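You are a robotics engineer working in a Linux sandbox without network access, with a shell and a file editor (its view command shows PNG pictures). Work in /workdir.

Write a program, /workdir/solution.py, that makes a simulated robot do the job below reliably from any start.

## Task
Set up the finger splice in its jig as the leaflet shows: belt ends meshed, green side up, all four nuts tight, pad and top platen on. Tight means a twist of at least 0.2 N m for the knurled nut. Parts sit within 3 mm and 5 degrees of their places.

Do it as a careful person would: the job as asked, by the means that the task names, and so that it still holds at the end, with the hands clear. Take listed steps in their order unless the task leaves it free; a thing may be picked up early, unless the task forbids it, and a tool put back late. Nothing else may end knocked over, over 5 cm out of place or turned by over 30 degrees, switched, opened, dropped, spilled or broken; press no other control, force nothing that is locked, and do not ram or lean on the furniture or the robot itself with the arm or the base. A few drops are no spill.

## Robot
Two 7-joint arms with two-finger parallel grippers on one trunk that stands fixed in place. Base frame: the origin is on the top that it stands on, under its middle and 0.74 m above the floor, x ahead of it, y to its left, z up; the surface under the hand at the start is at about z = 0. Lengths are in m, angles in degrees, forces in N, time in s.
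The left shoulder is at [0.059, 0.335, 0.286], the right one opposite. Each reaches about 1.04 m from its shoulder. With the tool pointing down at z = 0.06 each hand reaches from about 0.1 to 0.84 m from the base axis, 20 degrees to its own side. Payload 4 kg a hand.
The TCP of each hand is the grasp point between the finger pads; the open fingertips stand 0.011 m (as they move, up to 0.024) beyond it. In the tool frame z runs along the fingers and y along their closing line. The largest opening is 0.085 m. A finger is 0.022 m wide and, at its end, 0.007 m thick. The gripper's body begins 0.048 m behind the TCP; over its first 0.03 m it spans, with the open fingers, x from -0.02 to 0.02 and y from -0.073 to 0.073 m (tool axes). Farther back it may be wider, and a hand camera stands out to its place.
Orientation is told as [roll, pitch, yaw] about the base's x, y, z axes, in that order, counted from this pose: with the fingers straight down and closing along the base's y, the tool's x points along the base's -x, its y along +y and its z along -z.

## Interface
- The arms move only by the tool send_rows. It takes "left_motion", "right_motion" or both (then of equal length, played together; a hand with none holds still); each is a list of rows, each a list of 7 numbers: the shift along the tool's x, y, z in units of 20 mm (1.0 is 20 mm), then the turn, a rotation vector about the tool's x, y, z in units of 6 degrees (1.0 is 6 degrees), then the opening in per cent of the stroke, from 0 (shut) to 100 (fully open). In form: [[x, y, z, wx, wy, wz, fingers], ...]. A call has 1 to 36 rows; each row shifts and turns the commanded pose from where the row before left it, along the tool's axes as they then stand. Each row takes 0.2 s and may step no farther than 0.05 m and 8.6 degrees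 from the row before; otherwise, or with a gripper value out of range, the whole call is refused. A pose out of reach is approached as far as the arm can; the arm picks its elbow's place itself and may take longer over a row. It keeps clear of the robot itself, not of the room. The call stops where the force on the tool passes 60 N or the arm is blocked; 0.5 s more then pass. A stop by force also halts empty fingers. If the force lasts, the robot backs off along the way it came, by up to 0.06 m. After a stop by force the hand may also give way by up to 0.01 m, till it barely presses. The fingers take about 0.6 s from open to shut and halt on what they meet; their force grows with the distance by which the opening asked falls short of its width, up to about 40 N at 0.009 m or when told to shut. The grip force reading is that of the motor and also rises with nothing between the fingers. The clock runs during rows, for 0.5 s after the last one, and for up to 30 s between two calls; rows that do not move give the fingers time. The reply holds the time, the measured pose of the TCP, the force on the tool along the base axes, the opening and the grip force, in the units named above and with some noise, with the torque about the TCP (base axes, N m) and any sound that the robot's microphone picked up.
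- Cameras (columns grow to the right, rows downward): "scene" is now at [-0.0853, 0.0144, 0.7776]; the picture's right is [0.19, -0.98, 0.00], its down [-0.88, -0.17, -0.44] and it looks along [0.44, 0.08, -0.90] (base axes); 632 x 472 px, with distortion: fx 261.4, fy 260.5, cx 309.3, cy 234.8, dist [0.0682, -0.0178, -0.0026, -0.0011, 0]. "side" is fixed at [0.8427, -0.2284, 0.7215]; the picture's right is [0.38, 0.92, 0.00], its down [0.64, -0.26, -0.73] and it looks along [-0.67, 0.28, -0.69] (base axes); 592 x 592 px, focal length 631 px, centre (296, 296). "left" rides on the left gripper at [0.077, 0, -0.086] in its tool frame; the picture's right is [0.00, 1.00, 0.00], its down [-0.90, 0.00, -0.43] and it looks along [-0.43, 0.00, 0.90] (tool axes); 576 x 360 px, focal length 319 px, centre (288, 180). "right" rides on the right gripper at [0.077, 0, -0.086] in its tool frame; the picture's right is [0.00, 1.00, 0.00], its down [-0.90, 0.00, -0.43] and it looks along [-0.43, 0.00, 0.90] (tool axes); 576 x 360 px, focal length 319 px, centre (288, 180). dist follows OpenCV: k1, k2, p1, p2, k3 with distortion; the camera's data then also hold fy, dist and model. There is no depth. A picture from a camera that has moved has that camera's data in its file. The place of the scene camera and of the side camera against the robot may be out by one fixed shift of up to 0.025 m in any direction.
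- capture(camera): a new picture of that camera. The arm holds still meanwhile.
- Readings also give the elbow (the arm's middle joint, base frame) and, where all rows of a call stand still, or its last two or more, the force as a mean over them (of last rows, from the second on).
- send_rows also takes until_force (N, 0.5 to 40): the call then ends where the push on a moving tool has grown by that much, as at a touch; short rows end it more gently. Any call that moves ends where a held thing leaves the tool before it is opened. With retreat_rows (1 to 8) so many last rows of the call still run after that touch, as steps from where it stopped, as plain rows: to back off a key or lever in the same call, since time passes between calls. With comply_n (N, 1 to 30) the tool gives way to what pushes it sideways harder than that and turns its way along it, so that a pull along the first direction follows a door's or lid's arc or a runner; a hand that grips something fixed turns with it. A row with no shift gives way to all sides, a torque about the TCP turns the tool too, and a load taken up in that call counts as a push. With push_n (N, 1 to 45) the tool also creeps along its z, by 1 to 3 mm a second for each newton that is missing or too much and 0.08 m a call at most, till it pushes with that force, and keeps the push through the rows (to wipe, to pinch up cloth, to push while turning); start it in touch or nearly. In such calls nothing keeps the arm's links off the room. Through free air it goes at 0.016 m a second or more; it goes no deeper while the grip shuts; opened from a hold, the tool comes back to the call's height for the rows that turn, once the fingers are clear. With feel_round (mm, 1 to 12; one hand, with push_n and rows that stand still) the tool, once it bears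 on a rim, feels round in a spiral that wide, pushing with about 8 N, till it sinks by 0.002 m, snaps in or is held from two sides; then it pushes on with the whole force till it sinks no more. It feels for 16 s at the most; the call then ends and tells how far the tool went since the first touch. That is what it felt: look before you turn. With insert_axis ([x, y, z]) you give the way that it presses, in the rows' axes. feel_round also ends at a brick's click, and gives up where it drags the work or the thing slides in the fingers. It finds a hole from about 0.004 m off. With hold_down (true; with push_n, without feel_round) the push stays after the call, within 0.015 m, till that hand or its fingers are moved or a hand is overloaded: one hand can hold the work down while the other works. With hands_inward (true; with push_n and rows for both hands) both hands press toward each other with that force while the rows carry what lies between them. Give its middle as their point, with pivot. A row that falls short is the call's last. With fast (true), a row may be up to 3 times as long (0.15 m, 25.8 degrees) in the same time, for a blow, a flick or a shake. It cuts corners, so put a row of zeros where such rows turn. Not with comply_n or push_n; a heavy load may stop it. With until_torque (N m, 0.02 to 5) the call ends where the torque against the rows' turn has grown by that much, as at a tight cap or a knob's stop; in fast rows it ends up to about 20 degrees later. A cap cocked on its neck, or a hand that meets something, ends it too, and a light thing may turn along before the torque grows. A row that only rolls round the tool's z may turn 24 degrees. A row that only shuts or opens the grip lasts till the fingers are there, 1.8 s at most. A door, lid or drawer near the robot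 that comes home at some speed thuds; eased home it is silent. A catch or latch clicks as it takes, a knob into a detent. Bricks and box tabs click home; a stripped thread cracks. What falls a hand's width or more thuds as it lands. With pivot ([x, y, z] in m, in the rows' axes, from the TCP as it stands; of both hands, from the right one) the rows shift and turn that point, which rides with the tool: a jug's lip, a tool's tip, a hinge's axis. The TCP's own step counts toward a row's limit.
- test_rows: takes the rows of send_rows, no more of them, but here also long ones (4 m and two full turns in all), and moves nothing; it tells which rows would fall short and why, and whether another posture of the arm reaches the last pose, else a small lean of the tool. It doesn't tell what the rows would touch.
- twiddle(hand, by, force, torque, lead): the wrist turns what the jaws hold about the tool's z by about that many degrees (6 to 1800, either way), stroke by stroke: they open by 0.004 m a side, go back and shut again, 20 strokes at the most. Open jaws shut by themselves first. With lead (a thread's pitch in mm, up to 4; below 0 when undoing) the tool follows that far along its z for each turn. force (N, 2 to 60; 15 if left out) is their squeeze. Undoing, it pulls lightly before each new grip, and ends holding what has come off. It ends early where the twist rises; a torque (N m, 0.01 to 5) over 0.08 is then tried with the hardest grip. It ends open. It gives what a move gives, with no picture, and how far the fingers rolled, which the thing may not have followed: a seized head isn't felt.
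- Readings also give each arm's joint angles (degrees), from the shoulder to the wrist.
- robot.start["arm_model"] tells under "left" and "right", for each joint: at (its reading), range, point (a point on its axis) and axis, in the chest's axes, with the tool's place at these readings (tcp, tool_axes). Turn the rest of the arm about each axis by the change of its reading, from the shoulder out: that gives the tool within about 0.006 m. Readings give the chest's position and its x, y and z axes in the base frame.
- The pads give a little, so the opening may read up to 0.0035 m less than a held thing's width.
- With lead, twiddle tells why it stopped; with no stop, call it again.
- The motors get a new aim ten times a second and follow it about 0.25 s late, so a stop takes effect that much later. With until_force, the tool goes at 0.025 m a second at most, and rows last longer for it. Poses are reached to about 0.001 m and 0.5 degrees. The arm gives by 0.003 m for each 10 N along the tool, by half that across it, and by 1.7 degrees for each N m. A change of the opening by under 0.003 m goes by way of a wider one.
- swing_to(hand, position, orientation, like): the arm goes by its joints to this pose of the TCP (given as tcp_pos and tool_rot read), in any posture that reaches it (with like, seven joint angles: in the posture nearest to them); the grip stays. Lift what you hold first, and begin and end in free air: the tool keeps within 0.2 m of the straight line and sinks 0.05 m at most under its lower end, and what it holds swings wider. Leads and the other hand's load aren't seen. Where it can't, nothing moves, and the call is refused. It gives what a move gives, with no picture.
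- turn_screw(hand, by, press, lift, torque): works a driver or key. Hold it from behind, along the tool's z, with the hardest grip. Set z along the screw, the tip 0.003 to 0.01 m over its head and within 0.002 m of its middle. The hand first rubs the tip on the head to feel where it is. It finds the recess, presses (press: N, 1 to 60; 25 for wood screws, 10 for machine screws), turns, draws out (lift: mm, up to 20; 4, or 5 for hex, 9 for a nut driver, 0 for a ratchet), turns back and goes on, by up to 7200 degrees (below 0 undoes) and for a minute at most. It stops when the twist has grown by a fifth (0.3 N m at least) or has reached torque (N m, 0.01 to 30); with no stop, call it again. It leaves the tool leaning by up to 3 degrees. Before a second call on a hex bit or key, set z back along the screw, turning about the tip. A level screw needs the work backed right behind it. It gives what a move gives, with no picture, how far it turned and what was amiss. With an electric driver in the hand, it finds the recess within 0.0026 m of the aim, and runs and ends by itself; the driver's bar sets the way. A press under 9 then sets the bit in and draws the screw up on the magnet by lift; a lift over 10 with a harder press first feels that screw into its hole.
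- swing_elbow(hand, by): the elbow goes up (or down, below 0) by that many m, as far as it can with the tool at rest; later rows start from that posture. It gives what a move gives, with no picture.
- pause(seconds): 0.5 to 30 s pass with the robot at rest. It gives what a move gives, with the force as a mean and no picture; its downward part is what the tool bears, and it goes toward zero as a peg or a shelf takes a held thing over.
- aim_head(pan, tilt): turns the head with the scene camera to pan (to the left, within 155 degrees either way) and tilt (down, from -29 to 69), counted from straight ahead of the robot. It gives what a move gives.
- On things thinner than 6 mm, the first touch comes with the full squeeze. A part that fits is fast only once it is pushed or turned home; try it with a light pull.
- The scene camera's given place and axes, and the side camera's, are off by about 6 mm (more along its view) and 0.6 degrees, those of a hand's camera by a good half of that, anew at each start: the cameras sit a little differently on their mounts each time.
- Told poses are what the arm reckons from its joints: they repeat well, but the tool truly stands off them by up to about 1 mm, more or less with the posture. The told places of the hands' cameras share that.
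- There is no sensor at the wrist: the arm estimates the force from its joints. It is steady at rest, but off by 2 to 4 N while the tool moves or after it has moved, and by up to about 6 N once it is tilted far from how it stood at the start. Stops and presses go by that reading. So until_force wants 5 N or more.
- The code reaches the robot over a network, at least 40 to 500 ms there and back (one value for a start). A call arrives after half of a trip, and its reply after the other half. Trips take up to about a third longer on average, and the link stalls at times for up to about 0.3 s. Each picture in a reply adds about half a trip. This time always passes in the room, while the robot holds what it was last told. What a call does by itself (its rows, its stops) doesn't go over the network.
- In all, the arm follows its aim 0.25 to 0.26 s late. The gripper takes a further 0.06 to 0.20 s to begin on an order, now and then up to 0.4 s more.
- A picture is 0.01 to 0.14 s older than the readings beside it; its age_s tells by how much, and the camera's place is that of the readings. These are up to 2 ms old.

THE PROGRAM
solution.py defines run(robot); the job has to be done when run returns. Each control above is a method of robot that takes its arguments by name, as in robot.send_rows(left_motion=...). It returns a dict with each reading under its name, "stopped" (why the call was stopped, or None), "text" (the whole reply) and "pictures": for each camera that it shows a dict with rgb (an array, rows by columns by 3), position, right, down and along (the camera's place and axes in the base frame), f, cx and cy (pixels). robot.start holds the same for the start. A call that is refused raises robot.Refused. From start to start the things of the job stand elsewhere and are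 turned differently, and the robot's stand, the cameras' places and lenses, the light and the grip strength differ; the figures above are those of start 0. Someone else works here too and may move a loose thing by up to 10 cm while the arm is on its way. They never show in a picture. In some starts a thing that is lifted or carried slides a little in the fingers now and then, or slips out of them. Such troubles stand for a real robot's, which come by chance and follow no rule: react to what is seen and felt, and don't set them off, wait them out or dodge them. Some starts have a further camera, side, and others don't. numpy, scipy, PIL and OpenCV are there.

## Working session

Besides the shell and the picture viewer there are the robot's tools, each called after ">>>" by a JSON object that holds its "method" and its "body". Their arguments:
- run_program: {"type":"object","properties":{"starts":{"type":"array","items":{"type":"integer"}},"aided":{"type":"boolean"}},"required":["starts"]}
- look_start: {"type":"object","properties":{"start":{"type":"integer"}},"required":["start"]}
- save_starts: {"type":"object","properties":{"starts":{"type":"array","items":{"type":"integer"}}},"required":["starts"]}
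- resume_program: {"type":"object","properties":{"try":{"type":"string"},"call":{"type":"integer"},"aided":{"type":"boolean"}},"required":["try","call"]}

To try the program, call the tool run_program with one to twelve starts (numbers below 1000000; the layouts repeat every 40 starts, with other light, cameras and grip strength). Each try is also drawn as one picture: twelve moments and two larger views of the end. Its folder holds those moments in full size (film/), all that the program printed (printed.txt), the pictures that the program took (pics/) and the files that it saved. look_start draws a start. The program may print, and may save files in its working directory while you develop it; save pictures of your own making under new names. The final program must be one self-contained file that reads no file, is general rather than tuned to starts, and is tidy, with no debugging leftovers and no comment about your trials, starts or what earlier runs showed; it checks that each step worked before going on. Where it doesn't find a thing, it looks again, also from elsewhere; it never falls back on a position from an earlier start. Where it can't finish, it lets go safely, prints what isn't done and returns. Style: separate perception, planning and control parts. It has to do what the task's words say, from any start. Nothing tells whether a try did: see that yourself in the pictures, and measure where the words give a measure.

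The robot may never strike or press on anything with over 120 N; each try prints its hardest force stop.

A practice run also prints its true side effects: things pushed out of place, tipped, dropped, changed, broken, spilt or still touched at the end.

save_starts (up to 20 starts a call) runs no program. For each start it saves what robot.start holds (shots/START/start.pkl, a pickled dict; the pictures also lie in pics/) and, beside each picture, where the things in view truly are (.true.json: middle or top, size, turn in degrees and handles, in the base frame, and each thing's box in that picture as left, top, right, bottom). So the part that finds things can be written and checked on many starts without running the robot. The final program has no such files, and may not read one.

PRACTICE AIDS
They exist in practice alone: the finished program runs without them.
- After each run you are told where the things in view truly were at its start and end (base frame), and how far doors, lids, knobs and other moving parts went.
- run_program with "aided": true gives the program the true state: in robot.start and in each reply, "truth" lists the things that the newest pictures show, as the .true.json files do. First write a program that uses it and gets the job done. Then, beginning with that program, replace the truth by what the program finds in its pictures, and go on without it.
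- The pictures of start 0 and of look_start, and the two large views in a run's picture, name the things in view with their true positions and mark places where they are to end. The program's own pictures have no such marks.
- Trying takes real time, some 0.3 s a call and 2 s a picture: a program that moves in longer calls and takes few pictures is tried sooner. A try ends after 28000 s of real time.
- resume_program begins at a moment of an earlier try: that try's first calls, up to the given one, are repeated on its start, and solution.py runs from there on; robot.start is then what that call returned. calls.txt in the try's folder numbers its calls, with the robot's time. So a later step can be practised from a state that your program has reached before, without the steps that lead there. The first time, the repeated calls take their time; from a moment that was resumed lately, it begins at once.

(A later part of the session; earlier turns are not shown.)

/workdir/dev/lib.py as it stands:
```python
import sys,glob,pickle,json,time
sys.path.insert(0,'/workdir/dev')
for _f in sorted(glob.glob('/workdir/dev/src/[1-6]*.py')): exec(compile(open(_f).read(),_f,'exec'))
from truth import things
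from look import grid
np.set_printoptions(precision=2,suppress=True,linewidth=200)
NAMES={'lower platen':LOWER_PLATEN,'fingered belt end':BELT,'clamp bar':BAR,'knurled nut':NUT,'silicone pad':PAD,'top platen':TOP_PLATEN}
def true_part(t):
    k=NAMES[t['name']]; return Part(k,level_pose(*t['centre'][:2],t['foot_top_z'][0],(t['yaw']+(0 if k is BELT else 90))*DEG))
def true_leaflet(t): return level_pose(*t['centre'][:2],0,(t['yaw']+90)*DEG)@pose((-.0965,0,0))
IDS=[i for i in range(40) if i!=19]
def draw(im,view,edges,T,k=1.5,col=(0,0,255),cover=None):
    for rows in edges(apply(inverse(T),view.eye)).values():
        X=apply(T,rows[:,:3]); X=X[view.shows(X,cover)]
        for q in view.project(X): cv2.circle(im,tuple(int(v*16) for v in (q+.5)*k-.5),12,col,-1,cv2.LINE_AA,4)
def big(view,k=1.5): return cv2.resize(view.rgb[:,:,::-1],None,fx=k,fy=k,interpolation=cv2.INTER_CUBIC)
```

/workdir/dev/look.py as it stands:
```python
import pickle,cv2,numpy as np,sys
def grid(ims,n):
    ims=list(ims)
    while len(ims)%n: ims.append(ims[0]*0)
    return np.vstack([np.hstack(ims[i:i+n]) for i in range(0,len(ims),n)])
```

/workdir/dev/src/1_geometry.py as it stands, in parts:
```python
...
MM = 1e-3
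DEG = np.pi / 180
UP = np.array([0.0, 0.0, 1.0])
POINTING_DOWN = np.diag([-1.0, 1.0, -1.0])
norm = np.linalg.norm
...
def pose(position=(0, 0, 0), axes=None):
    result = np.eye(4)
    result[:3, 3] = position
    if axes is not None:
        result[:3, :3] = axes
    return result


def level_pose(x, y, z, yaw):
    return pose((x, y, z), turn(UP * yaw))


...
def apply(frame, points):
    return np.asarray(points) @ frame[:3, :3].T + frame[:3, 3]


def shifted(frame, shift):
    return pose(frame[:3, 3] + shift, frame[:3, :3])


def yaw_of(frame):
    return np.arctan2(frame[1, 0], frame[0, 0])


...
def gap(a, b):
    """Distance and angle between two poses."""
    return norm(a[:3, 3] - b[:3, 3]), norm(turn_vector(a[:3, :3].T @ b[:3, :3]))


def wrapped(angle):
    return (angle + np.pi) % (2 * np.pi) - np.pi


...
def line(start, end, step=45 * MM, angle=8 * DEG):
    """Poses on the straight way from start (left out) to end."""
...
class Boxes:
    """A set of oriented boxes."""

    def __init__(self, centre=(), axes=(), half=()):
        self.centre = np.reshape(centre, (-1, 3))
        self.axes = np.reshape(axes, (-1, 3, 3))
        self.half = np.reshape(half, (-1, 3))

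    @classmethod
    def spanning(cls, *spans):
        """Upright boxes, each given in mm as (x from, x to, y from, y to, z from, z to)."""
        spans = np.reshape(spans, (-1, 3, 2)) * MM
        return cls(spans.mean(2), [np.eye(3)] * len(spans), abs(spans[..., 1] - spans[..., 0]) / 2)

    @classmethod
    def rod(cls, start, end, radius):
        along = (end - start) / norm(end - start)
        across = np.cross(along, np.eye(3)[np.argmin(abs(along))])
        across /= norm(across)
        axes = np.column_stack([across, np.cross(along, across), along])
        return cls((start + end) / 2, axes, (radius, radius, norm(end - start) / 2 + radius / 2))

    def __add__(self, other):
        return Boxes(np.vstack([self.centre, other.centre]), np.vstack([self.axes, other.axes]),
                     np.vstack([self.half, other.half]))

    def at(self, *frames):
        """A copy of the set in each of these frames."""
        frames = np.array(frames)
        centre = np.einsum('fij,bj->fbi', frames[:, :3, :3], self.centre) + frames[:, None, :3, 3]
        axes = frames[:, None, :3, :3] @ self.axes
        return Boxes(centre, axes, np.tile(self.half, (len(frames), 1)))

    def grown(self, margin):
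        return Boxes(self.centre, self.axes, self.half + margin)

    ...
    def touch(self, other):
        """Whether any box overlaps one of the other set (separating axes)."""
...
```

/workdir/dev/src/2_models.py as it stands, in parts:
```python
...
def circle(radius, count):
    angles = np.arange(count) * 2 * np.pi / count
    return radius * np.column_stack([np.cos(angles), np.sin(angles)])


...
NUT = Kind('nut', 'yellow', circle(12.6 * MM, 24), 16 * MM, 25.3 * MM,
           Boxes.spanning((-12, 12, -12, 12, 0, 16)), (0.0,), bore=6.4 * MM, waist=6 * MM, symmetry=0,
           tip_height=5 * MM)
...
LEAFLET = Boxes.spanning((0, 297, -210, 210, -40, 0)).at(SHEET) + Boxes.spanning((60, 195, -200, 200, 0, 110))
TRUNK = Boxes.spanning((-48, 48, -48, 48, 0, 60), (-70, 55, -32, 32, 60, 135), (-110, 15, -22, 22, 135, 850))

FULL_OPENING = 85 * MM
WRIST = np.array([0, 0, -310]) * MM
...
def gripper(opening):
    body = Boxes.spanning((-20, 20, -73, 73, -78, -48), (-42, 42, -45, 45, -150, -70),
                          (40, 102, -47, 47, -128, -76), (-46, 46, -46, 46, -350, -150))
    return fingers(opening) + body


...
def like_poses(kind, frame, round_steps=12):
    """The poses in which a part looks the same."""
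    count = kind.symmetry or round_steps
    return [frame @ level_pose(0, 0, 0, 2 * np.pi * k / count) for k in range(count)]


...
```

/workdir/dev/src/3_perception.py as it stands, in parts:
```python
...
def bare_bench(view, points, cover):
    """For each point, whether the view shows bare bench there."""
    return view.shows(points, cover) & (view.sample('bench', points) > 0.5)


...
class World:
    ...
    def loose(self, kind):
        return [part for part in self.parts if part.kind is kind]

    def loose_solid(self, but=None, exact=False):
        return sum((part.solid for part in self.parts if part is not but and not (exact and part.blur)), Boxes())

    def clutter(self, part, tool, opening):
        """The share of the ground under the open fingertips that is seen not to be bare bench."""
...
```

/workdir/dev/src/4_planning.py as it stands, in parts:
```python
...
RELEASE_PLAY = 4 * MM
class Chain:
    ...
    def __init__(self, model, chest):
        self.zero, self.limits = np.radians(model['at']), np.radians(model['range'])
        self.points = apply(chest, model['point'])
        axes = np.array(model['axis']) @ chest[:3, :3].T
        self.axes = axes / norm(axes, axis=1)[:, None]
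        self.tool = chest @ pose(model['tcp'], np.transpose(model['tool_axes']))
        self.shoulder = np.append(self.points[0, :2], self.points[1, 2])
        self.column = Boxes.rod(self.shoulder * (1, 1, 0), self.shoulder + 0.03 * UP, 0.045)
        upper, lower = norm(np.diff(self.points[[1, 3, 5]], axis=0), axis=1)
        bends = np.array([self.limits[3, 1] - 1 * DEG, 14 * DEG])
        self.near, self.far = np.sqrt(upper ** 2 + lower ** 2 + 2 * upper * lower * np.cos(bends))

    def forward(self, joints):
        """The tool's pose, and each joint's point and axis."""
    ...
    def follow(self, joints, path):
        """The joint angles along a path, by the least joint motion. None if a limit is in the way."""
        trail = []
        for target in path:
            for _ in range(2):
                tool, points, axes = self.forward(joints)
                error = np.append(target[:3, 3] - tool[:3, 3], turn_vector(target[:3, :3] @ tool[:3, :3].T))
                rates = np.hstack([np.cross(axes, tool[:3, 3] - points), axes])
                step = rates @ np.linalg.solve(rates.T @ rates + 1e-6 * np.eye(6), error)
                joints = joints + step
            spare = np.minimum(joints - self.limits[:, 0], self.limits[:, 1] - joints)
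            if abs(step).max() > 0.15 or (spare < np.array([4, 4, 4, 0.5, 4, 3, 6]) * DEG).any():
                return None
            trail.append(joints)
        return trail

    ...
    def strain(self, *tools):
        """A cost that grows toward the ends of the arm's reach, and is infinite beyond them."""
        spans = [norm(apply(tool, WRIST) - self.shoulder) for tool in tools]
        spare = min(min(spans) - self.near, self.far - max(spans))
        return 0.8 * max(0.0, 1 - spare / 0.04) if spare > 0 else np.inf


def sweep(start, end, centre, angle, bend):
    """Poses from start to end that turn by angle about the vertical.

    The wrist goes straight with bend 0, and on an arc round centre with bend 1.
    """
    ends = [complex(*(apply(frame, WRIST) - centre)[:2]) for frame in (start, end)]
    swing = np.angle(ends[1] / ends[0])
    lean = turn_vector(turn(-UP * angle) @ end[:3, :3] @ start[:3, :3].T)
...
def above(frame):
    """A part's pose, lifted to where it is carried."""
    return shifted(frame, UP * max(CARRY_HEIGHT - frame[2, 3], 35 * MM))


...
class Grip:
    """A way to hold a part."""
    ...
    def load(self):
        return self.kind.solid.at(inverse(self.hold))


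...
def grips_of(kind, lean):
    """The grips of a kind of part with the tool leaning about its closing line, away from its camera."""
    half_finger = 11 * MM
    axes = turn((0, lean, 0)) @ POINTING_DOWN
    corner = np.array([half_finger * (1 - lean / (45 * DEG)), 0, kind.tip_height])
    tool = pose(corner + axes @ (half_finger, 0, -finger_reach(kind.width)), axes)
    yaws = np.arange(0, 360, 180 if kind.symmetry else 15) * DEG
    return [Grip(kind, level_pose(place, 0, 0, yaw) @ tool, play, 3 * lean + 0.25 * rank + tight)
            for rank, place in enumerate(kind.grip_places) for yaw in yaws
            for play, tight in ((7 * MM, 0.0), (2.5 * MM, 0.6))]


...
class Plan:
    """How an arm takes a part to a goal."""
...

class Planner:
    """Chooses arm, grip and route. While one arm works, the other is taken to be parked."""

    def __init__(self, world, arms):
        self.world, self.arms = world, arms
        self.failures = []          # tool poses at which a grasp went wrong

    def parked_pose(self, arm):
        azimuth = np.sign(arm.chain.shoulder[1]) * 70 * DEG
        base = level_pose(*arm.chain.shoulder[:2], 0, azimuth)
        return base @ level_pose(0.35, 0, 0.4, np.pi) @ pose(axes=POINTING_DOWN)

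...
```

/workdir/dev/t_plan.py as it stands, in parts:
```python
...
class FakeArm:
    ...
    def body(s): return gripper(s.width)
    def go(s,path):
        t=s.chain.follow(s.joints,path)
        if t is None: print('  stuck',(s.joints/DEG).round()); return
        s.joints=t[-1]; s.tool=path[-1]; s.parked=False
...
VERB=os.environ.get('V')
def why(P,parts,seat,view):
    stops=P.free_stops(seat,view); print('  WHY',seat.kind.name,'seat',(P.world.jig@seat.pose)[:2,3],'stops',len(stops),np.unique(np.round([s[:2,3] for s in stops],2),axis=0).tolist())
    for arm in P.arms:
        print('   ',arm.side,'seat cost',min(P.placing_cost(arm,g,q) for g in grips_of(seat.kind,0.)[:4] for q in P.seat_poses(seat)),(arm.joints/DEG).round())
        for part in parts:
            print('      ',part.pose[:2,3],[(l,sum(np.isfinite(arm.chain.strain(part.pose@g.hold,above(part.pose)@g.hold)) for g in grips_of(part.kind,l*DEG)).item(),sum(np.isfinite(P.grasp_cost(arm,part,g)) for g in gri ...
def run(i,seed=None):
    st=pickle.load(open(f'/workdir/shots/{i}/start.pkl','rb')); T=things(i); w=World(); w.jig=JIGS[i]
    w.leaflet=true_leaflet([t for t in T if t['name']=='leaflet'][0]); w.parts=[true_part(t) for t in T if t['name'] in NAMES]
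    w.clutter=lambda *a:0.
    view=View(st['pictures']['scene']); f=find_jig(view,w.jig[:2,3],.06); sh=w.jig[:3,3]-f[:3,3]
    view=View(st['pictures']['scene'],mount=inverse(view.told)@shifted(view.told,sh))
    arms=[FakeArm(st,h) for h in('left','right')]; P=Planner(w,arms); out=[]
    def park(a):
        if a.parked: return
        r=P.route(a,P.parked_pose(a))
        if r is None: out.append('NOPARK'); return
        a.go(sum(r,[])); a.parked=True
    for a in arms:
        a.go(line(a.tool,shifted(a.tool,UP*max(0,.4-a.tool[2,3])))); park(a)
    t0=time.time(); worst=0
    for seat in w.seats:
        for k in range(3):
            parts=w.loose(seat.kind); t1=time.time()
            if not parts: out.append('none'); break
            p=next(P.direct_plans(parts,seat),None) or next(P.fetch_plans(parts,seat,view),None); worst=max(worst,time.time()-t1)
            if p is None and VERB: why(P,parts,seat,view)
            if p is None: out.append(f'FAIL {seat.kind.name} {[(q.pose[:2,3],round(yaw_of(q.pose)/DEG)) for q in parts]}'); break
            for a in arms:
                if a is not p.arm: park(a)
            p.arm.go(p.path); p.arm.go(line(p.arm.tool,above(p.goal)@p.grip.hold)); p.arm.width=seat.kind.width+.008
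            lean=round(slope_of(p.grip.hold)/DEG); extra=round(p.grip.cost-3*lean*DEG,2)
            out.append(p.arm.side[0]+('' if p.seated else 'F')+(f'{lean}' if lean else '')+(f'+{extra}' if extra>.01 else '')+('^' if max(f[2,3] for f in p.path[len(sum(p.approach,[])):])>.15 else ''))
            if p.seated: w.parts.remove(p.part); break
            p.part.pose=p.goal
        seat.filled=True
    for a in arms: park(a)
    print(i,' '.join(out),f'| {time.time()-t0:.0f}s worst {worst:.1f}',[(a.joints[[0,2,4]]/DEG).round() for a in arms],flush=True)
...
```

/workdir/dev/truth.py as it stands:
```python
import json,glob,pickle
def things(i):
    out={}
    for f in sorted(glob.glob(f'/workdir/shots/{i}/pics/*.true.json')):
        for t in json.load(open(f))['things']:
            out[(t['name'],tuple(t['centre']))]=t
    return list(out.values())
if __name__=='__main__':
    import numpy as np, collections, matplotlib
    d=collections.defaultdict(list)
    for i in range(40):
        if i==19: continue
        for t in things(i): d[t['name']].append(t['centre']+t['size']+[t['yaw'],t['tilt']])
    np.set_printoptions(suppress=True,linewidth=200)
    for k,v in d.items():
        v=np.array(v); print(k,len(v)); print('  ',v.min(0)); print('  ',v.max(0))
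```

```bash
cd /workdir/dev; python3 - <<'E'
p='src/1_geometry.py'; s=open(p).read()
s=s.replace('''    def __add__(self, other):''','''    @classmethod
    def post(cls, x, y, radius, height):
        """An upright cylinder, as an octagon."""
        slab = cls((0, 0, height / 2), np.eye(3), (radius, 0.42 * radius, height / 2))
        return slab.at(*[level_pose(x, y, 0, k * 45 * DEG) for k in range(4)])

    def __add__(self, other):''')
open(p,'w').write(s)
p='src/2_models.py'; s=open(p).read()
s=s.replace("TRUNK = Boxes.spanning((-48, 48, -48, 48, 0, 60), (-70, 55, -32, 32, 60, 135), (-110, 15, -22, 22, 135, 850))",
"TRUNK = Boxes.post(0, 0, 48 * MM, 60 * MM) + Boxes.spanning((-70, 55, -32, 32, 60, 135), (-110, 15, -22, 22, 135, 850))")
open(p,'w').write(s)
p='src/4_planning.py'; s=open(p).read()
s=s.replace("self.column = Boxes.rod(self.shoulder * (1, 1, 0), self.shoulder + 0.03 * UP, 0.045)",
"""self.column = Boxes.post(*self.shoulder[:2], 47 * MM, self.shoulder[2] + 50 * MM)
        aside = level_pose(*self.shoulder[:2], 0, np.sign(self.shoulder[1]) * 65 * DEG)
        self.parked = aside @ level_pose(0.42, 0, 0.4, np.pi) @ pose(axes=POINTING_DOWN)""")
s=s.replace('''        return 0.8 * max(0.0, 1 - spare / 0.04) if spare > 0 else np.inf
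''','''        return 0.8 * max(0.0, 1 - spare / 0.04) if spare > 0 else np.inf

    def azimuth(self, tool):
        x, y, _ = apply(tool, WRIST) - self.shoulder
        return np.arctan2(y, x)

    def twist(self, tool):
        """How far the hand is turned from the middle of its range, where its camera is on the outside."""
        return wrapped(yaw_of(tool) - self.azimuth(tool))
''')
s=s.replace('''    return [Grip(kind, level_pose(place, 0, 0, yaw) @ tool, play, 3 * lean + 0.25 * rank + tight)
            for rank, place in enumerate(kind.grip_places) for yaw in yaws
            for play, tight in ((7 * MM, 0.0), (2.5 * MM, 0.6))]
''','''    return [Grip(kind, level_pose(place, 0, 0, yaw) @ tool, 7 * MM, 4 * lean + 0.25 * rank)
            for rank, place in enumerate(kind.grip_places) for yaw in yaws]
''')
s=s[:s.index("class Planner:")]+'''class Space:
    """The room in which one arm moves, while the other is parked."""

    def __init__(self, world, arm, other):
        self.world, self.arm, self.chain = world, arm, arm.chain
        far_arm = other.chain
        self.tall = (TRUNK + world.leaflet_solid + far_arm.column + gripper(FULL_OPENING).at(far_arm.parked)
                     + Boxes.rod(far_arm.shoulder + 0.1 * UP, apply(far_arm.parked, WRIST), 0.05)).grown(4 * MM)
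        upright = self.tall + self.chain.column.grown(4 * MM)
        self.solid = upright + world.built
        self.wide = upright.grown(14 * MM) + world.built

    def trail(self, joints, path, body, solid):
        """The joint angles at the end of a path, or None if the arm cannot go it with that body."""
        if np.isinf(self.chain.strain(*path[1:] or path)) or body.at(*path).touch(solid):
            return None
        trail = self.chain.follow(joints, path)
        if trail is None or sum(map(self.chain.links, trail[::-3]), Boxes()).touch(self.tall):
            return None
        return trail[-1]

    def detours(self, start, end):
        """Yields the poses to pass between start and end: none, above them, or beside one of them."""
        yield []
        for height in (0.2, 0.36):
            yield [shifted(frame, UP * (height - frame[2, 3])) for frame in (start, end) if frame[2, 3] < height]
        sides = [shifted(frame, (x, y, 0.05)) for frame in (start, end) for x, y in circle(0.16, 8)]
        sides.sort(key=lambda side: gap(start, side)[0] + gap(side, end)[0])
        yield from ([side] for side in sides if self.chain.strain(side) < 0.5)

    def routes(self, joints, start, end, body):
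        """Yields legs from start to end, the plainest first, with the joint angles at their end."""
        chain = self.chain
        cramped = body.at(start, end).touch(self.wide)
        for solid in [self.solid] if cramped else [self.wide]:
            for stops, bend, other_way in itertools.product(self.detours(start, end), (1, 0), (False, True)):
                legs = []
                for first, last in zip([start] + stops, stops + [end]):
                    angle = wrapped(yaw_of(last) - yaw_of(first))
                    if abs(angle) > 20 * DEG:
                        angle = (chain.twist(last) - chain.twist(first)
                                 + wrapped(chain.azimuth(last) - chain.azimuth(first)))
                        angle -= other_way * np.copysign(2 * np.pi, angle)
                    legs.append(sweep(first, last, chain.shoulder, angle, bend))
                reached = self.trail(joints, sum(legs, []), body, solid)
                if reached is not None:
                    yield legs, reached

    def route(self, end):
        """Legs that take the arm, with what it holds, to a tool pose; None if there are none."""
        return next(self.routes(self.arm.joints, self.arm.tool, end, self.arm.body), (None,))[0]

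    def dip_cost(self, hand, tool, hover):
        """What it costs to lower the hand from hover to tool; infinite if it does not fit there."""
        cost = self.chain.strain(tool, hover)
        if np.isinf(cost):
            return cost
        hand = hand.at(tool, hover)
        if hand.touch(self.wide):
            cost += np.inf if hand.touch(self.solid) else 0.7
        return cost + 0.05 * self.chain.twist(tool) ** 2

    def grasp(self, part, grip):
        """The cost of taking a part with a grip, and the grip, narrower where that is needed."""
        tool, hover = part.pose @ grip.hold, above(part.pose) @ grip.hold
        cost = self.dip_cost(grip.hand, tool, hover)
        if np.isinf(cost):
            return cost, grip
        distance, angle = gap(self.arm.tool, hover)
        cost += distance + 0.03 * angle + 0.3 * (part.blur > 0) + 0.3 * self.arm.parked
        if part.blur:
            return cost + grip.cost, grip
        others = self.world.loose_solid(but=part, exact=True).grown(1 * MM)
        options = [(np.inf if option.hand.at(tool).touch(others) else
                    option.cost + 4 * self.world.clutter(part, tool, option.opening), option)
                   for option in (grip, replace(grip, play=2.5 * MM, cost=grip.cost + 0.5))]
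        extra, grip = min(options, key=lambda option: option[0])
        return cost + extra, grip

    def placing_cost(self, grip, goal):
        return self.dip_cost(replace(grip, play=RELEASE_PLAY).hand, goal @ grip.hold, above(goal) @ grip.hold)

    def carry(self, joints, start, grip, goals):
        """Goal, legs and way down for a part held at the tool pose start; None if there is no way."""
        body = gripper(grip.kind.width) + grip.load
        costs = [self.placing_cost(grip, goal) + np.dot(gap(start, goal @ grip.hold), (1, 0.1)) for goal in goals]
        for goal in [goals[k] for k in np.argsort(costs)[:3] if np.isfinite(costs[k])]:
            hover = above(goal) @ grip.hold
            down = line(hover, goal @ grip.hold)
            for legs, reached in itertools.islice(self.routes(joints, start, hover, body), 2):
                if self.chain.follow(reached, down + line(down[-1], hover)):
                    return goal, legs, down
        return None


class Planner:
    """Chooses arm, grip and route."""

    def __init__(self, world, arms):
        self.world, self.arms = world, arms
        self.failures = []          # tool poses at which a grasp went wrong

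    def space(self, arm):
        return Space(self.world, arm, next(other for other in self.arms if other is not arm))

    def choices(self, parts, leans, goals):
        """The cheapest ways to take one of the parts, as (space, part, grip)."""
        choices = []
        for space, part, lean in itertools.product(map(self.space, self.arms), parts, leans):
            for grip in grips_of(part.kind, lean):
                cost, grip = space.grasp(part, grip)
                if np.isfinite(cost):
                    cost += min(space.placing_cost(grip, goal) for goal in goals[:24])
                    cost += 2 * sum(max(np.divide(gap(part.pose @ grip.hold, failure), (6 * MM, 20 * DEG))) < 1
                                    for failure in self.failures)
                    choices.append((cost, space, part, grip))
        choices.sort(key=lambda choice: choice[0])
        return [choice[1:] for choice in choices[:30] if np.isfinite(choice[0])]

    def plans(self, parts, leans, goals, seated):
        """Yields plans that take one of the parts to one of the goals, the best first."""
        for space, part, grip in self.choices(parts, leans, goals):
            arm, hover = space.arm, above(part.pose) @ grip.hold
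            dip = line(hover, part.pose @ grip.hold) + line(part.pose @ grip.hold, hover)
            body = gripper(max(grip.opening, arm.width))
            for legs, joints in itertools.islice(space.routes(arm.joints, arm.tool, hover, body), 2):
                lifted = arm.chain.follow(joints, dip)
                carry = lifted and space.carry(lifted[-1], hover, grip, goals)
                if carry:
                    goal, onward, down = carry
                    yield Plan(arm, part, grip, goal, seated, legs, sum(legs + [dip] + onward + [down], []))
                    break

    def seat_poses(self, seat):
        return like_poses(seat.kind, self.world.jig @ seat.pose)

    def direct_plans(self, parts, seat):
        """Plans that take a part straight to its seat. A nut has to be held upright, to be turned."""
        leans = (0.0,) if seat.kind is NUT else tuple(np.arange(0, 41, 10) * DEG)
        return self.plans(parts, leans, self.seat_poses(seat), True)

    def fetch_plans(self, parts, seat, view):
        """Plans that move a part to a stop on the bench, from where it can be taken to its seat."""
        stops = self.free_stops(seat, view)
        return self.plans(parts, tuple(np.arange(0, 61, 10) * DEG), stops, False) if stops else iter(())

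    def free_stops(self, seat, view):
        """Poses on bare bench, near the jig, from which an upright hand takes a part to this seat with ease."""
        kind, world = seat.kind, self.world
        taken = world.fixtures + world.loose_solid()
        reach = abs(kind.outline).max(0) + (15 * MM, 27 * MM)
        room = Boxes((0, 0, 0.02), np.eye(3), (*reach, 0.02))
        floor = np.array([(x, y, 0) for x in np.linspace(-1, 1, 15) * reach[0]
                          for y in np.linspace(-1, 1, 7) * reach[1]])
        served = [(space, grip) for space in map(self.space, self.arms) for grip in grips_of(kind, 0.0)[:2]
                  if any(np.isfinite(space.placing_cost(grip, goal)) for goal in self.seat_poses(seat))]
        places = apply(world.jig, [(x, y, 0) for x, y in itertools.product(np.arange(-.45, .46, .03), repeat=2)])
        stops, used = [], []
        for place in sorted(places[places[:, 0] > 0.12], key=lambda place: norm(place - world.jig[:3, 3])):
            if len(used) < 6 and all(norm(place - other) > 0.1 for other in used):
                frames = like_poses(kind, level_pose(*place, yaw_of(world.jig)))
                if kind.symmetry:
                    frames = [frames[0] @ level_pose(0, 0, 0, yaw * DEG) for yaw in range(0, 360, 30)]
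                frames = [frame for frame in frames if not room.at(frame).touch(taken)
                          and bare_bench(view, apply(frame, floor), taken).all()]
                if any(space.placing_cost(grip, frame) < 0.5 for space, grip in served for frame in frames):
                    used.append(place)
                    stops += frames
        return stops
'''
s=s.replace('''        cramped = body.at(start, end).touch(self.wide)
        for solid in [self.solid] if cramped else [self.wide]:
            for stops, bend, other_way in itertools.product(self.detours(start, end), (1, 0), (False, True)):
                legs = []
                for first, last in zip([start] + stops, stops + [end]):
                    angle = wrapped(yaw_of(last) - yaw_of(first))
                    if abs(angle) > 20 * DEG:
                        angle = (chain.twist(last) - chain.twist(first)
                                 + wrapped(chain.azimuth(last) - chain.azimuth(first)))
                        angle -= other_way * np.copysign(2 * np.pi, angle)
                    legs.append(sweep(first, last, chain.shoulder, angle, bend))
                reached = self.trail(joints, sum(legs, []), body, solid)
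                if reached is not None:
                    yield legs, reached
''','''        solid = self.solid if body.at(start, end).touch(self.wide) else self.wide
        for stops, bend, other_way in itertools.product(self.detours(start, end), (1, 0), (False, True)):
            legs = []
            for first, last in zip([start] + stops, stops + [end]):
                angle = wrapped(yaw_of(last) - yaw_of(first))
                if abs(angle) > 20 * DEG:
                    angle = (chain.twist(last) - chain.twist(first)
                             + wrapped(chain.azimuth(last) - chain.azimuth(first)))
                    angle -= other_way * np.copysign(2 * np.pi, angle)
                legs.append(sweep(first, last, chain.shoulder, angle, bend))
            reached = self.trail(joints, sum(legs, []), body, solid)
            if reached is not None:
                yield legs, reached
''')
s=s.replace("if np.isinf(self.chain.strain(*path[1:] or path)) or body.at(*path).touch(solid):","if body.at(*path).touch(solid):")
s=s.replace("for goal in goals[:24])","for goal in goals[::1 + len(goals) // 12])")
open(p,'w').write(s)

s=open('t_plan.py').read()
s=s.replace("P.route(a,P.parked_pose(a))","P.space(a).route(a.chain.parked)")
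s=s.replace("round(p.grip.cost-3*lean*DEG,2)","round(p.grip.cost-4*lean*DEG,2)")
s=s.replace("""    def go(s,path):""","""    def elbow_up(s):
        for k in range(60):
            T,pts,ax=s.chain.forward(s.joints); J=np.hstack([np.cross(ax,T[:3,3]-pts),ax]); n=np.linalg.svd(J.T)[2][-1]
            g=(np.cross(ax[:3],pts[3]-pts[:3])[:,2]*n[:3]).sum()
            if abs(g)<2e-3: break
            t=s.chain.follow(s.joints+n*np.sign(g)*.05,[s.tool])
            if t is None: break
            s.joints=t[-1]
    def go(s,path):""")
s=s.replace("parts=w.loose(seat.kind); t1=time.time()","[a.elbow_up() for a in arms]; parts=w.loose(seat.kind); t1=time.time()")
a=s.index("def why("); b=s.index("def run(")
s=s[:a]+"""def why(P,parts,seat,view):
    stops=P.free_stops(seat,view); print('  WHY',seat.kind.name,'seat',(P.world.jig@seat.pose)[:2,3],'stops',len(stops),np.unique(np.round([s[:2,3] for s in stops],2),axis=0).tolist())
    for arm in P.arms:
        S=P.space(arm); print('   ',arm.side,(arm.joints/DEG).round())
        for part in parts: print('      ',part.pose[:2,3],[sum(np.isfinite(S.grasp(part,g)[0]) for g in grips_of(part.kind,l*DEG)).item() for l in range(0,61,10)])
"""+s[b:]
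s=s.replace("+('^' if","+(f'~{len(p.approach)}' if len(p.approach)>1 else '')+('^' if")
open('t_plan.py','w').write(s)
E
(V=1 OMP_NUM_THREADS=1 python3 t_plan.py $(seq 0 18) > p1.txt 2>&1 &); V=1 OMP_NUM_THREADS=1 timeout 550 python3 t_plan.py $(seq 20 39) > p2.txt 2>&1; sleep 15; cat p1.txt p2.txt | sed 's/array//g' | cut -c1-200
```

```text
0 r+0.5 r r l l l l l l r r | 4s worst 0.7 [([-57.,  12.,  -3.]), ([-38.,  39., -10.])]
1 l10 l l l r r r r l r r | 4s worst 0.7 [([-58.,  10.,  -2.]), ([-38.,  39., -10.])]
2 l l r~2 r10 l30^ l l l r r r | 3s worst 0.4 [([-58.,  10.,  -3.]), ([-38.,  39., -10.])]
3 r r r30+0.5~2 r^ r lF r l l l l l+0.5 | 13s worst 7.7 [([-31.,  51., -14.]), ([100., 164.,   4.])]
4 r r r10 r r r r l^ l l l | 112s worst 98.3 [([-34.,  45., -12.]), ([-57.,  11.,  -3.])]
5 r^ r r r l l l r rF10 r r r20 | 3s worst 0.8 [([-58.,  11.,  -3.]), ([-91., -38.,  11.])]
  WHY nut seat [ 0.35 -0.1 ] stops 24 [[0.17, 0.07], [0.23, -0.14], [0.23, -0.02], [0.26, 0.16], [0.44, -0.02], [0.44, 0.1]]
    left [  55.   38.  -12.   96. -170.  -48.  169.]
       [ 0.4  -0.23] [19, 24, 16, 10, 8, 6, 1]
    right [101. -15. 165.  73.   4.  93.  -0.]
       [ 0.4  -0.23] [19, 24, 19, 10, 9, 8, 5]
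6 l+0.75~2 l l10 l~3 l40+0.75^ l l l FAIL nut [(([ 0.4 , -0.23]), -43)] NOPARK r+0.5^ NOPARK r+0.5 NOPARK | 94s worst 61.4 [([  55.,  -12., -170.]), ([-22.,  68., -21.])]
7 l~2 l r~2 r r r r r l l l | 4s worst 1.0 [([-40.,  37.,  -9.]), ([-58.,  10.,  -3.])]
8 r l l+0.5 l l l l l lF10 l l l | 7s worst 4.9 [([-35.,  43., -11.]), ([-57.,  11.,  -3.])]
9 r r r r r r r l lF10 r r r | 5s worst 1.4 [([-57.,  11.,  -3.]), ([-41.,  34.,  -9.])]
10 r l l+0.5 l l10 l l l l l l | 3s worst 0.5 [([-36.,  43., -11.]), ([-57.,  11.,  -3.])]
11 r r r r r r r l~2 rF10 r r r10+0.25 | 13s worst 9.3 [([101., 165.,   4.]), ([-26.,  58., -16.])]
12 r r r r l20 l l l r r r | 2s worst 0.4 [([-57.,  11.,  -3.]), ([-39.,  37., -10.])]
13 l l r~2 r r r r r l r l+0.25 | 3s worst 0.4 [([-67.,  -3.,   1.]), ([-39.,  38., -10.])]
14 l~2 r20~2 l+0.5 l10 l r~2 r l~2 none l l | 7s worst 2.6 [([-31.,  51., -14.]), ([101., 165.,   4.])]
15 l l r~2 r l l l l r^ r~3^ r~3^ | 3s worst 0.4 [([-58.,  10.,  -3.]), ([-21.,  70., -21.])]
16 r l l+0.5 r40+1.0 none r NOPARK l NOPARK l NOPARK l NOPARK l NOPARK l NOPARK | 15s worst 5.7 [([-34.,  45., -12.]), ([  62.,  -10., -171.])]
20 r+0.25 r r r^ l l l rF l lF10 l r+0.25 r20 | 13s worst 6.1 [([101., 165.,   4.]), ([-95., -46.,  14.])]
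21 l l r~2 r l+0.5 l l l l l l | 4s worst 0.6 [([-36.,  42., -11.]), ([-57.,  12.,  -3.])]
22 l l r r r r r r rF40 r r r+0.25 | 5s worst 1.6 [([-57.,  12.,  -3.]), ([-38.,  39., -10.])]
23 l~2 r r r r10 r r l~2 rF10 r r+0.25 r | 40s worst 33.1 [([101., 165.,   4.]), ([-31.,  49., -13.])]
24 l+0.5~2 l l l r r r l lF30 l r r | 4s worst 0.8 [([-57.,  12.,  -3.]), ([-39.,  37., -10.])]
25 r r r r r r r r r r r | 5s worst 0.7 [([-57.,  11.,  -3.]), ([-42.,  32.,  -8.])]
26 r r l l r r l l l l r | 3s worst 0.6 [([-35.,  43., -11.]), ([-55.,  15.,  -4.])]
27 l~2 l r r r r l l lF20 l l l | 5s worst 1.4 [([-37.,  41., -11.]), ([-57.,  11.,  -3.])]
28 r+0.5 l l+0.5 l l40+0.75 l l l lF40~3 r r r | 4s worst 0.9 [([-58.,  10.,  -3.]), ([-40.,  36.,  -9.])]
29 r^ r r r r r r r l l l | 4s worst 0.7 [([-38.,  38., -10.]), ([-57.,  12.,  -3.])]
30 r r r r l l l l l r r20 | 3s worst 0.6 [([-57.,  12.,  -3.]), ([-33.,  46., -12.])]
31 l~2 l r~2 r l l l r~2 rF30^ r r r20+0.25 | 4s worst 1.3 [([-58.,  11.,  -3.]), ([-22.,  67., -20.])]
32 l~2 l l l l20 l l r rF10 r r r | 4s worst 1.5 [([-58.,  10.,  -2.]), ([-35.,  43., -11.])]
33 r~2 r30 rF40 r r r r r rF10 r rF10 r r r NOPARK | 168s worst 92.2 [([100., 164.,   4.]), ([36.,  2., -2.])]
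34 r r r l l10 l l r r r r10+0.25 | 3s worst 0.5 [([-58.,  11.,  -3.]), ([-30.,  51., -14.])]
35 l l r r l l l l r r r | 4s worst 0.5 [([-58.,  10.,  -3.]), ([-39.,  37.,  -9.])]
36 l~2 l l+0.5 l l r r l lF20 l l l+1.0 | 4s worst 1.0 [([-36.,  42., -11.]), ([-57.,  12.,  -3.])]
37 l l30 l30 l l l l lF10 l lF60 l l l | 10s worst 6.7 [([-32.,  49., -13.]), ([-58.,  11.,  -3.])]
38 r r r r r r r l^ lF20 l l l | 3s worst 0.8 [([-36.,  42., -11.]), ([-57.,  12.,  -3.])]
39 l l r~2 r l30 l l l l l l20 | 3s worst 0.5 [([-28.,  55., -15.]), ([-57.,  11.,  -3.])]
```

```bash
cd /workdir/dev; python3 - <<'E'
p='src/4_planning.py'; s=open(p).read()
s=s.replace("level_pose(0.42, 0, 0.4, np.pi)","level_pose(0.45, 0, 0.33, np.pi)")
s=s.replace('''        """The joint angles along a path, by the least joint motion. None if a limit is in the way."""
        trail = []
''','''        """The joint angles along a path, by the least joint motion; None if they leave their good range."""
        margins = np.array([4, 4, 55, 0.5, 55, 3, 6]) * DEG
        low = np.minimum(self.limits[:, 0] + margins, joints - 0.2 * DEG)
        high = np.maximum(self.limits[:, 1] - margins, joints + 0.2 * DEG)
        trail = []
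''')
s=s.replace('''            spare = np.minimum(joints - self.limits[:, 0], self.limits[:, 1] - joints)
            if abs(step).max() > 0.15 or (spare < np.array([4, 4, 4, 0.5, 4, 3, 6]) * DEG).any():
''','''            if abs(step).max() > 0.1 or (joints < low).any() or (joints > high).any():
''')
open(p,'w').write(s)
E
(V=1 OMP_NUM_THREADS=1 python3 t_plan.py $(seq 0 18) > p1.txt 2>&1 &); V=1 OMP_NUM_THREADS=1 timeout 550 python3 t_plan.py $(seq 20 39) > p2.txt 2>&1; sleep 15; cat p1.txt p2.txt | sed 's/array//g' | cut -c1-110
python3 - <<'E'
from lib import *
for i in IDS:
    st=pickle.load(open(f'/workdir/shots/{i}/start.pkl','rb')); print(i,[np.round(st[h+'_joint angles']).astype(int).tolist() for h in('left','right')],[st[h+'_tcp_pos'][2] for h in('left','right')]) if i%4==0 or max(abs(np.array([st[h+'_joint angles'] for h in('left','right')])[:,[2,4]]).ravel())>110 else 0
E
```

```text
0 r+0.5 r r l l l l l l r r | 3s worst 0.5 [([-60.,   8.,  -3.]), ([-27.,  61., -23.])]
1 l10 l l l r r r r l r r | 3s worst 0.4 [([-60.,   7.,  -2.]), ([-42.,  34., -11.])]
2 l l r r10 l30^ l l l r r r | 3s worst 0.4 [([-61.,   6.,  -2.]), ([-42.,  35., -12.])]
3 r r r30+0.5~2 r r^ lF r l l l l l+0.5 | 9s worst 5.1 [([-36.,  45., -16.]), ([106., 171.,   3.])]
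  WHY nut seat [0.28 0.  ] stops 24 [[0.2, -0.07], [0.23, 0.11], [0.23, 0.23], [0.41, -0.1], [0.41, 0.08], [0.
    left [105. -19. 171.  79.   3.  82.   0.]
       [0.43 0.47] [24, 24, 24, 21, 20, 18, 17]
       [ 0.09 -0.18] [19, 19, 17, 14, 13, 13, 11]
    right [ 60.  46.   1.  76.  -1.  58. -13.]
       [0.43 0.47] [0, 0, 0, 1, 5, 6, 6]
       [ 0.09 -0.18] [0, 0, 6, 6, 8, 10, 12]
  WHY nut seat [0.35 0.  ] stops 24 [[0.2, -0.07], [0.23, 0.11], [0.23, 0.23], [0.41, -0.1], [0.41, 0.08], [0.
    left [105. -19. 171.  79.   3.  82.   0.]
       [0.43 0.47] [24, 24, 24, 21, 20, 18, 17]
       [ 0.09 -0.18] [19, 19, 17, 14, 13, 13, 11]
    right [ 60.  46.   1.  76.  -1.  58. -13.]
       [0.43 0.47] [0, 0, 0, 1, 5, 6, 6]
       [ 0.09 -0.18] [0, 0, 6, 6, 8, 10, 12]
4 r r r10 r r r r FAIL nut [(([0.43, 0.47]), 159), (([ 0.09, -0.18]), 129)] FAIL nut [(([0.43, 0.47]), 159), (
5 r^ r r r l l l r rF10 r r r20 | 4s worst 1.1 [([-60.,   7.,  -2.]), ([-87., -33.,  12.])]
6 l+0.75~2 l r l~2 r+1.25~2 r r r l r r+0.5 | 5s worst 0.8 [([-60.,   7.,  -2.]), ([-31.,  54., -20.])]
7 l l r r r r r r l l l | 4s worst 0.6 [([-43.,  33., -11.]), ([-60.,   7.,  -2.])]
8 r l l+0.5 l l l l l lF10 l l l | 12s worst 9.2 [([-39.,  39., -13.]), ([-61.,   7.,  -2.])]
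9 r r r r r r r l lF10 r r r | 4s worst 1.4 [([-60.,   8.,  -2.]), ([-44.,  32., -11.])]
10 r l l+0.5 l l10 l l l l l l | 3s worst 0.5 [([-40.,  38., -13.]), ([-60.,   8.,  -3.])]
11 r r r r r r r l~2 rF10 r r l | 4s worst 0.9 [([-42.,  34., -11.]), ([-39.,  40., -14.])]
12 r r r r l20 l l l r r r | 4s worst 0.7 [([-60.,   8.,  -3.]), ([-44.,  32., -11.])]
13 l l r r r r r r l r l+0.25 | 4s worst 0.7 [([-66.,  -2.,   1.]), ([-43.,  33., -11.])]
14 l~2 r20~2 l+0.5 r~2 l lF lF r~3 r l~2 none l l | 104s worst 48.7 [([-35.,  46., -16.]), ([-60.,   8.,  -3.]
15 l+0.5~2 l r r l l l l r^ r~3^ r~3^ | 3s worst 0.4 [([-60.,   7.,  -2.]), ([-29.,  58., -21.])]
20 r+0.25 r r r^ l l l rF~2 l lF10 l r+0.25 l10 | 7s worst 1.8 [([ 71., 109.,  31.]), ([-40.,  37., -13.])]
21 l l r r l+0.5~2 l l l l l l | 2s worst 0.3 [([-41.,  36., -12.]), ([-60.,   7.,  -2.])]
22 l l r r r r r r rF40 r r r+0.25 | 3s worst 1.0 [([-60.,   7.,  -2.]), ([-42.,  34., -12.])]
23 l~2 r r r r10 r r l~3 rF10 r r+0.25 r | 50s worst 45.0 [([105., 170.,   3.]), ([-36.,  43., -15.])]
24 l+0.5~2 l l l r r r l lF30 l r r | 5s worst 1.3 [([-60.,   7.,  -2.]), ([-43.,  32., -11.])]
25 r r r r r r r r r r r | 3s worst 0.4 [([-60.,   7.,  -2.]), ([-46.,  28.,  -9.])]
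26 r r l l r r l l l l r | 4s worst 0.6 [([-39.,  38., -13.]), ([-60.,   8.,  -3.])]
27 l l r r r r l l lF20 l l l | 4s worst 1.2 [([-40.,  37., -13.]), ([-60.,   7.,  -2.])]
28 r+0.5 l l+0.5 l l40+0.75 l l l lF40~3 r r r | 3s worst 0.7 [([-61.,   6.,  -2.]), ([-43.,  33., -11.])]
29 r r r r r r r r l l l | 5s worst 0.9 [([-43.,  32., -11.]), ([-61.,   6.,  -2.])]
30 r r r r l l l l l r r20 | 4s worst 0.7 [([-60.,   8.,  -3.]), ([-31.,  53., -19.])]
31 l~2 l r~3 r l l l r~3 rF30^ r r r20+0.25 | 3s worst 1.0 [([-61.,   7.,  -2.]), ([-25.,  66., -25.])]
32 l~2 l l l l20 l l r rF20 r r r | 4s worst 1.0 [([-60.,   7.,  -2.]), ([-39.,  39., -13.])]
  WHY lower platen seat [0.58 0.03] stops 38 [[0.4, -0.09], [0.4, 0.27], [0.52, -0.09], [0.57, 0.27], [0.69, 0
    left [105. -19. 170.  79.   3.  82.   0.]
       [0.49 0.2 ] [10, 10, 10, 10, 10, 10, 8]
    right [-60.  19.   8.  79.  -2.  82.   2.]
       [0.49 0.2 ] [10, 7, 5, 5, 5, 5, 3]
33 FAIL lower platen [(([0.49, 0.2 ]), 85)] r30~2 rF40 r r r r r rF10 r rF10 r r r NOPARK | 100s worst 44.5 [(
34 r r r l l10 l l r r r r10+0.25 | 3s worst 0.4 [([-61.,   6.,  -2.]), ([-36.,  45., -16.])]
35 l l r r l l l l r r r | 3s worst 0.3 [([-61.,   7.,  -2.]), ([-44.,  31., -11.])]
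  WHY clamp bar seat [0.32 0.05] stops 22 [[0.2, -0.05], [0.2, 0.13], [0.2, 0.28], [0.32, -0.11], [0.41, -0.05
    left [105. -19. 171.  79.   3.  82.   0.]
       [0.2  0.56] [12, 8, 7, 7, 7, 7, 7]
    right [ 64.  50.   1.  68.  -1.  62. -63.]
       [0.2  0.56] [0, 0, 0, 0, 0, 0, 0]
36 r r10 rF20 r+0.5~3^ r+0.25 FAIL clamp bar [(([0.2 , 0.56]), -146)] r r rF20 r rF30 r r r30+0.5 | 83s worst 
37 l l30 l30 l l l l lF10 l lF60 l l l | 13s worst 9.6 [([-33.,  49., -17.]), ([-60.,   8.,  -3.])]
38 r r r r r r r l^ lF20 l l l | 5s worst 1.3 [([-41.,  37., -12.]), ([-61.,   7.,  -2.])]
39 l l r r l30 l l l l l l20 | 3s worst 0.6 [([-35.,  46., -16.]), ([-61.,   6.,  -2.])]
0 [[-9, 17, -40, 97, 11, 70, 147], [-33, 20, -74, 87, 20, 87, 140]] [0.275, 0.3606]
4 [[121, -43, 78, 99, 42, 92, 134], [10, 36, -31, 70, 18, 78, 141]] [0.3017, 0.2579]
8 [[-24, 29, -55, 89, 25, 75, 145], [-7, 20, -44, 90, 14, 76, 141]] [0.2674, 0.2988]
12 [[-25, 38, -71, 84, 35, 83, 134], [-3, 20, -38, 95, 13, 69, 142]] [0.2787, 0.2621]
16 [[-17, 28, -50, 83, 22, 78, 146], [-7, 22, -43, 96, 16, 69, 140]] [0.2877, 0.2568]
20 [[45, 33, 6, 51, -3, 96, 140], [25, 18, 59, 99, -16, 72, -142]] [0.3641, 0.2762]
24 [[38, 29, -3, 57, 1, 94, 140], [40, 27, 82, 98, -27, 80, -133]] [0.3637, 0.2902]
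28 [[-39, 32, -72, 94, 31, 77, 143], [1, 22, -37, 91, 14, 71, 140]] [0.2704, 0.2684]
32 [[22, 24, -20, 67, 8, 90, 140], [-45, 31, -82, 84, 30, 91, 145]] [0.3639, 0.3488]
36 [[121, -43, 77, 99, 42, 92, 134], [6, 23, -34, 84, 13, 77, 139]] [0.3027, 0.2944]
```

```bash
cd /workdir; grep -n -i "stop" runs/008_start0/printed.txt | cut -c1-420 | head -8; cat runs/008_start0/pics/008_right.json; tail -3 runs/008_start0/calls.txt; grep -n "test_rows" -r runs/*/solution.py | head -3; grep -h -i "reach" runs/*/printed.txt | cut -c1-400 | head -5
```

```text
16:insert t 81.7 p [269.8 -58.1  49.3] dp [-0.02  0.1   7.83] dr [-0.3  -0.2  -0.13] F [-0.1, 0.5, 0.1] M [0.03, 0.15, 0.11] w 0.0401 39.9 ["stopped in row 5 (right hand): the force on the tool changed by as much as was asked; the commanded pose now lies on the row's line, as far along as the tool got"]
28:nut touch t 130.5 p [304.5 -98.2  67.8] dp [-0.55 -0.7   3.58] dr [-0.1 -0.1 -0.2] F [-0.2, -0.6, 4.0] M [0.12, 0.14, -0.01] w 0.0252 39.9 ["stopped in row 7 (right hand): the force on the tool changed by as much as was asked; the commanded pose now lies on the row's line, as far along as the tool got"]
55:twiddle t 292.6 p [304.5 -98.   63.9] dp [0. 0. 0.] dr [0. 0. 0.] F [1.0, -0.5, 1.5] M [0.11, 0.15, -0.04] w 0.0379 0.0 ['fingers rolled: 180.0', 'strokes: 4', 'stopped: the twist at the wrist rose to the torque asked for']
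66:stopped: the twist at the wrist rose to the torque asked for [49.5, 28.1, 7.2, 126.5, -6.1, 25.2, -41.3] [0.1, 1.0, 176.3] [{'name': 'knurled nut', 'centre': [0.335, 0.396, 0.008], 'size': [0.026, 0.026, 0.016], 'yaw': -53.0, 'tilt': 0, 'foot_top_z': [0.0, 0.016]}, {'name': 'knurled nut', 'centre': [0.388, 0.179, 0.008], 'size': [0.026, 0.026, 0.016], 'yaw': 118.0, 'tilt': 0, 'foot_top_z': [0.0, 0.016]}, {'name': 
{"position": [0.1754, 0.0911, 0.1669], "right": [0.8009, -0.5987, 0.0022], "down": [-0.542, -0.7234, 0.4277], "along": [-0.2544, -0.3438, -0.904], "f": 319.3, "cx": 288.0, "cy": 180.0, "age_s": 0.024}95 292.7 s capture
96 293.8 s send_rows
97 293.9 s capture
runs/004_start0/solution.py:46:    print(robot.test_rows(left_motion=[[0,0,0,0,0,20,100]]))
runs/004_start0/solution.py:47:    print(robot.test_rows(left_motion=[[0,0,0,0,0,-20,100]]))
runs/004_start0/solution.py:48:    print(robot.test_rows(left_motion=[[-40,0,0,0,0,0,100]]))
{'stopped': None, 'text': 'every row is in reach', 'every row is in reach': '', 'truth': [{'name': 'lower platen', 'centre': [0.129, 0.029, 0.005], 'size': [0.056, 0.086, 0.01], 'yaw': 143.0, 'tilt': 0, 'foot_top_z': [0.0, 0.01]}, {'name': 'fingered belt end', 'centre': [0.218, 0.27, 0.017], 'size': [0.159, 0.04, 0.005], 'yaw': -90.0, 'tilt': 0, 'foot_top_z': [0.014, 0.019]}, {'name': 'fingered be
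{'stopped': None, 'text': 'every row is in reach', 'every row is in reach': '', 'truth': [{'name': 'lower platen', 'centre': [0.129, 0.029, 0.005], 'size': [0.056, 0.086, 0.01], 'yaw': 143.0, 'tilt': 0, 'foot_top_z': [0.0, 0.01]}, {'name': 'fingered belt end', 'centre': [0.218, 0.27, 0.017], 'size': [0.159, 0.04, 0.005], 'yaw': -90.0, 'tilt': 0, 'foot_top_z': [0.014, 0.019]}, {'name': 'fingered be
{'stopped': None, 'text': 'left hand would fall short: row 1 (row 1: joint 4, 7 at its end (1 is at the shoulder); short by 0.282 m and 0.0 degrees; no clear posture reaches the last pose from here)', 'left hand would fall short': 'row 1 (row 1: joint 4, 7 at its end (1 is at the shoulder); short by 0.282 m and 0.0 degrees; no clear posture reaches the last pose from here)', 'truth': [{'name': 'lo
 t 96.0 p [420.4 294.5 130.1] dp [-7.6 -9.5  0.1] dr [ 0.49  0.11 -2.1 ] F [1.1, -1.4, 1.4] M [0.35, 0.15, 0.04] w 0.0355 0.0 ['right hand out of reach, approached as far as the arm can: row 5 (row 5: joint 4 at its end (1 is at the shoulder); short by 0.011 m and 2.0 degrees)']
```

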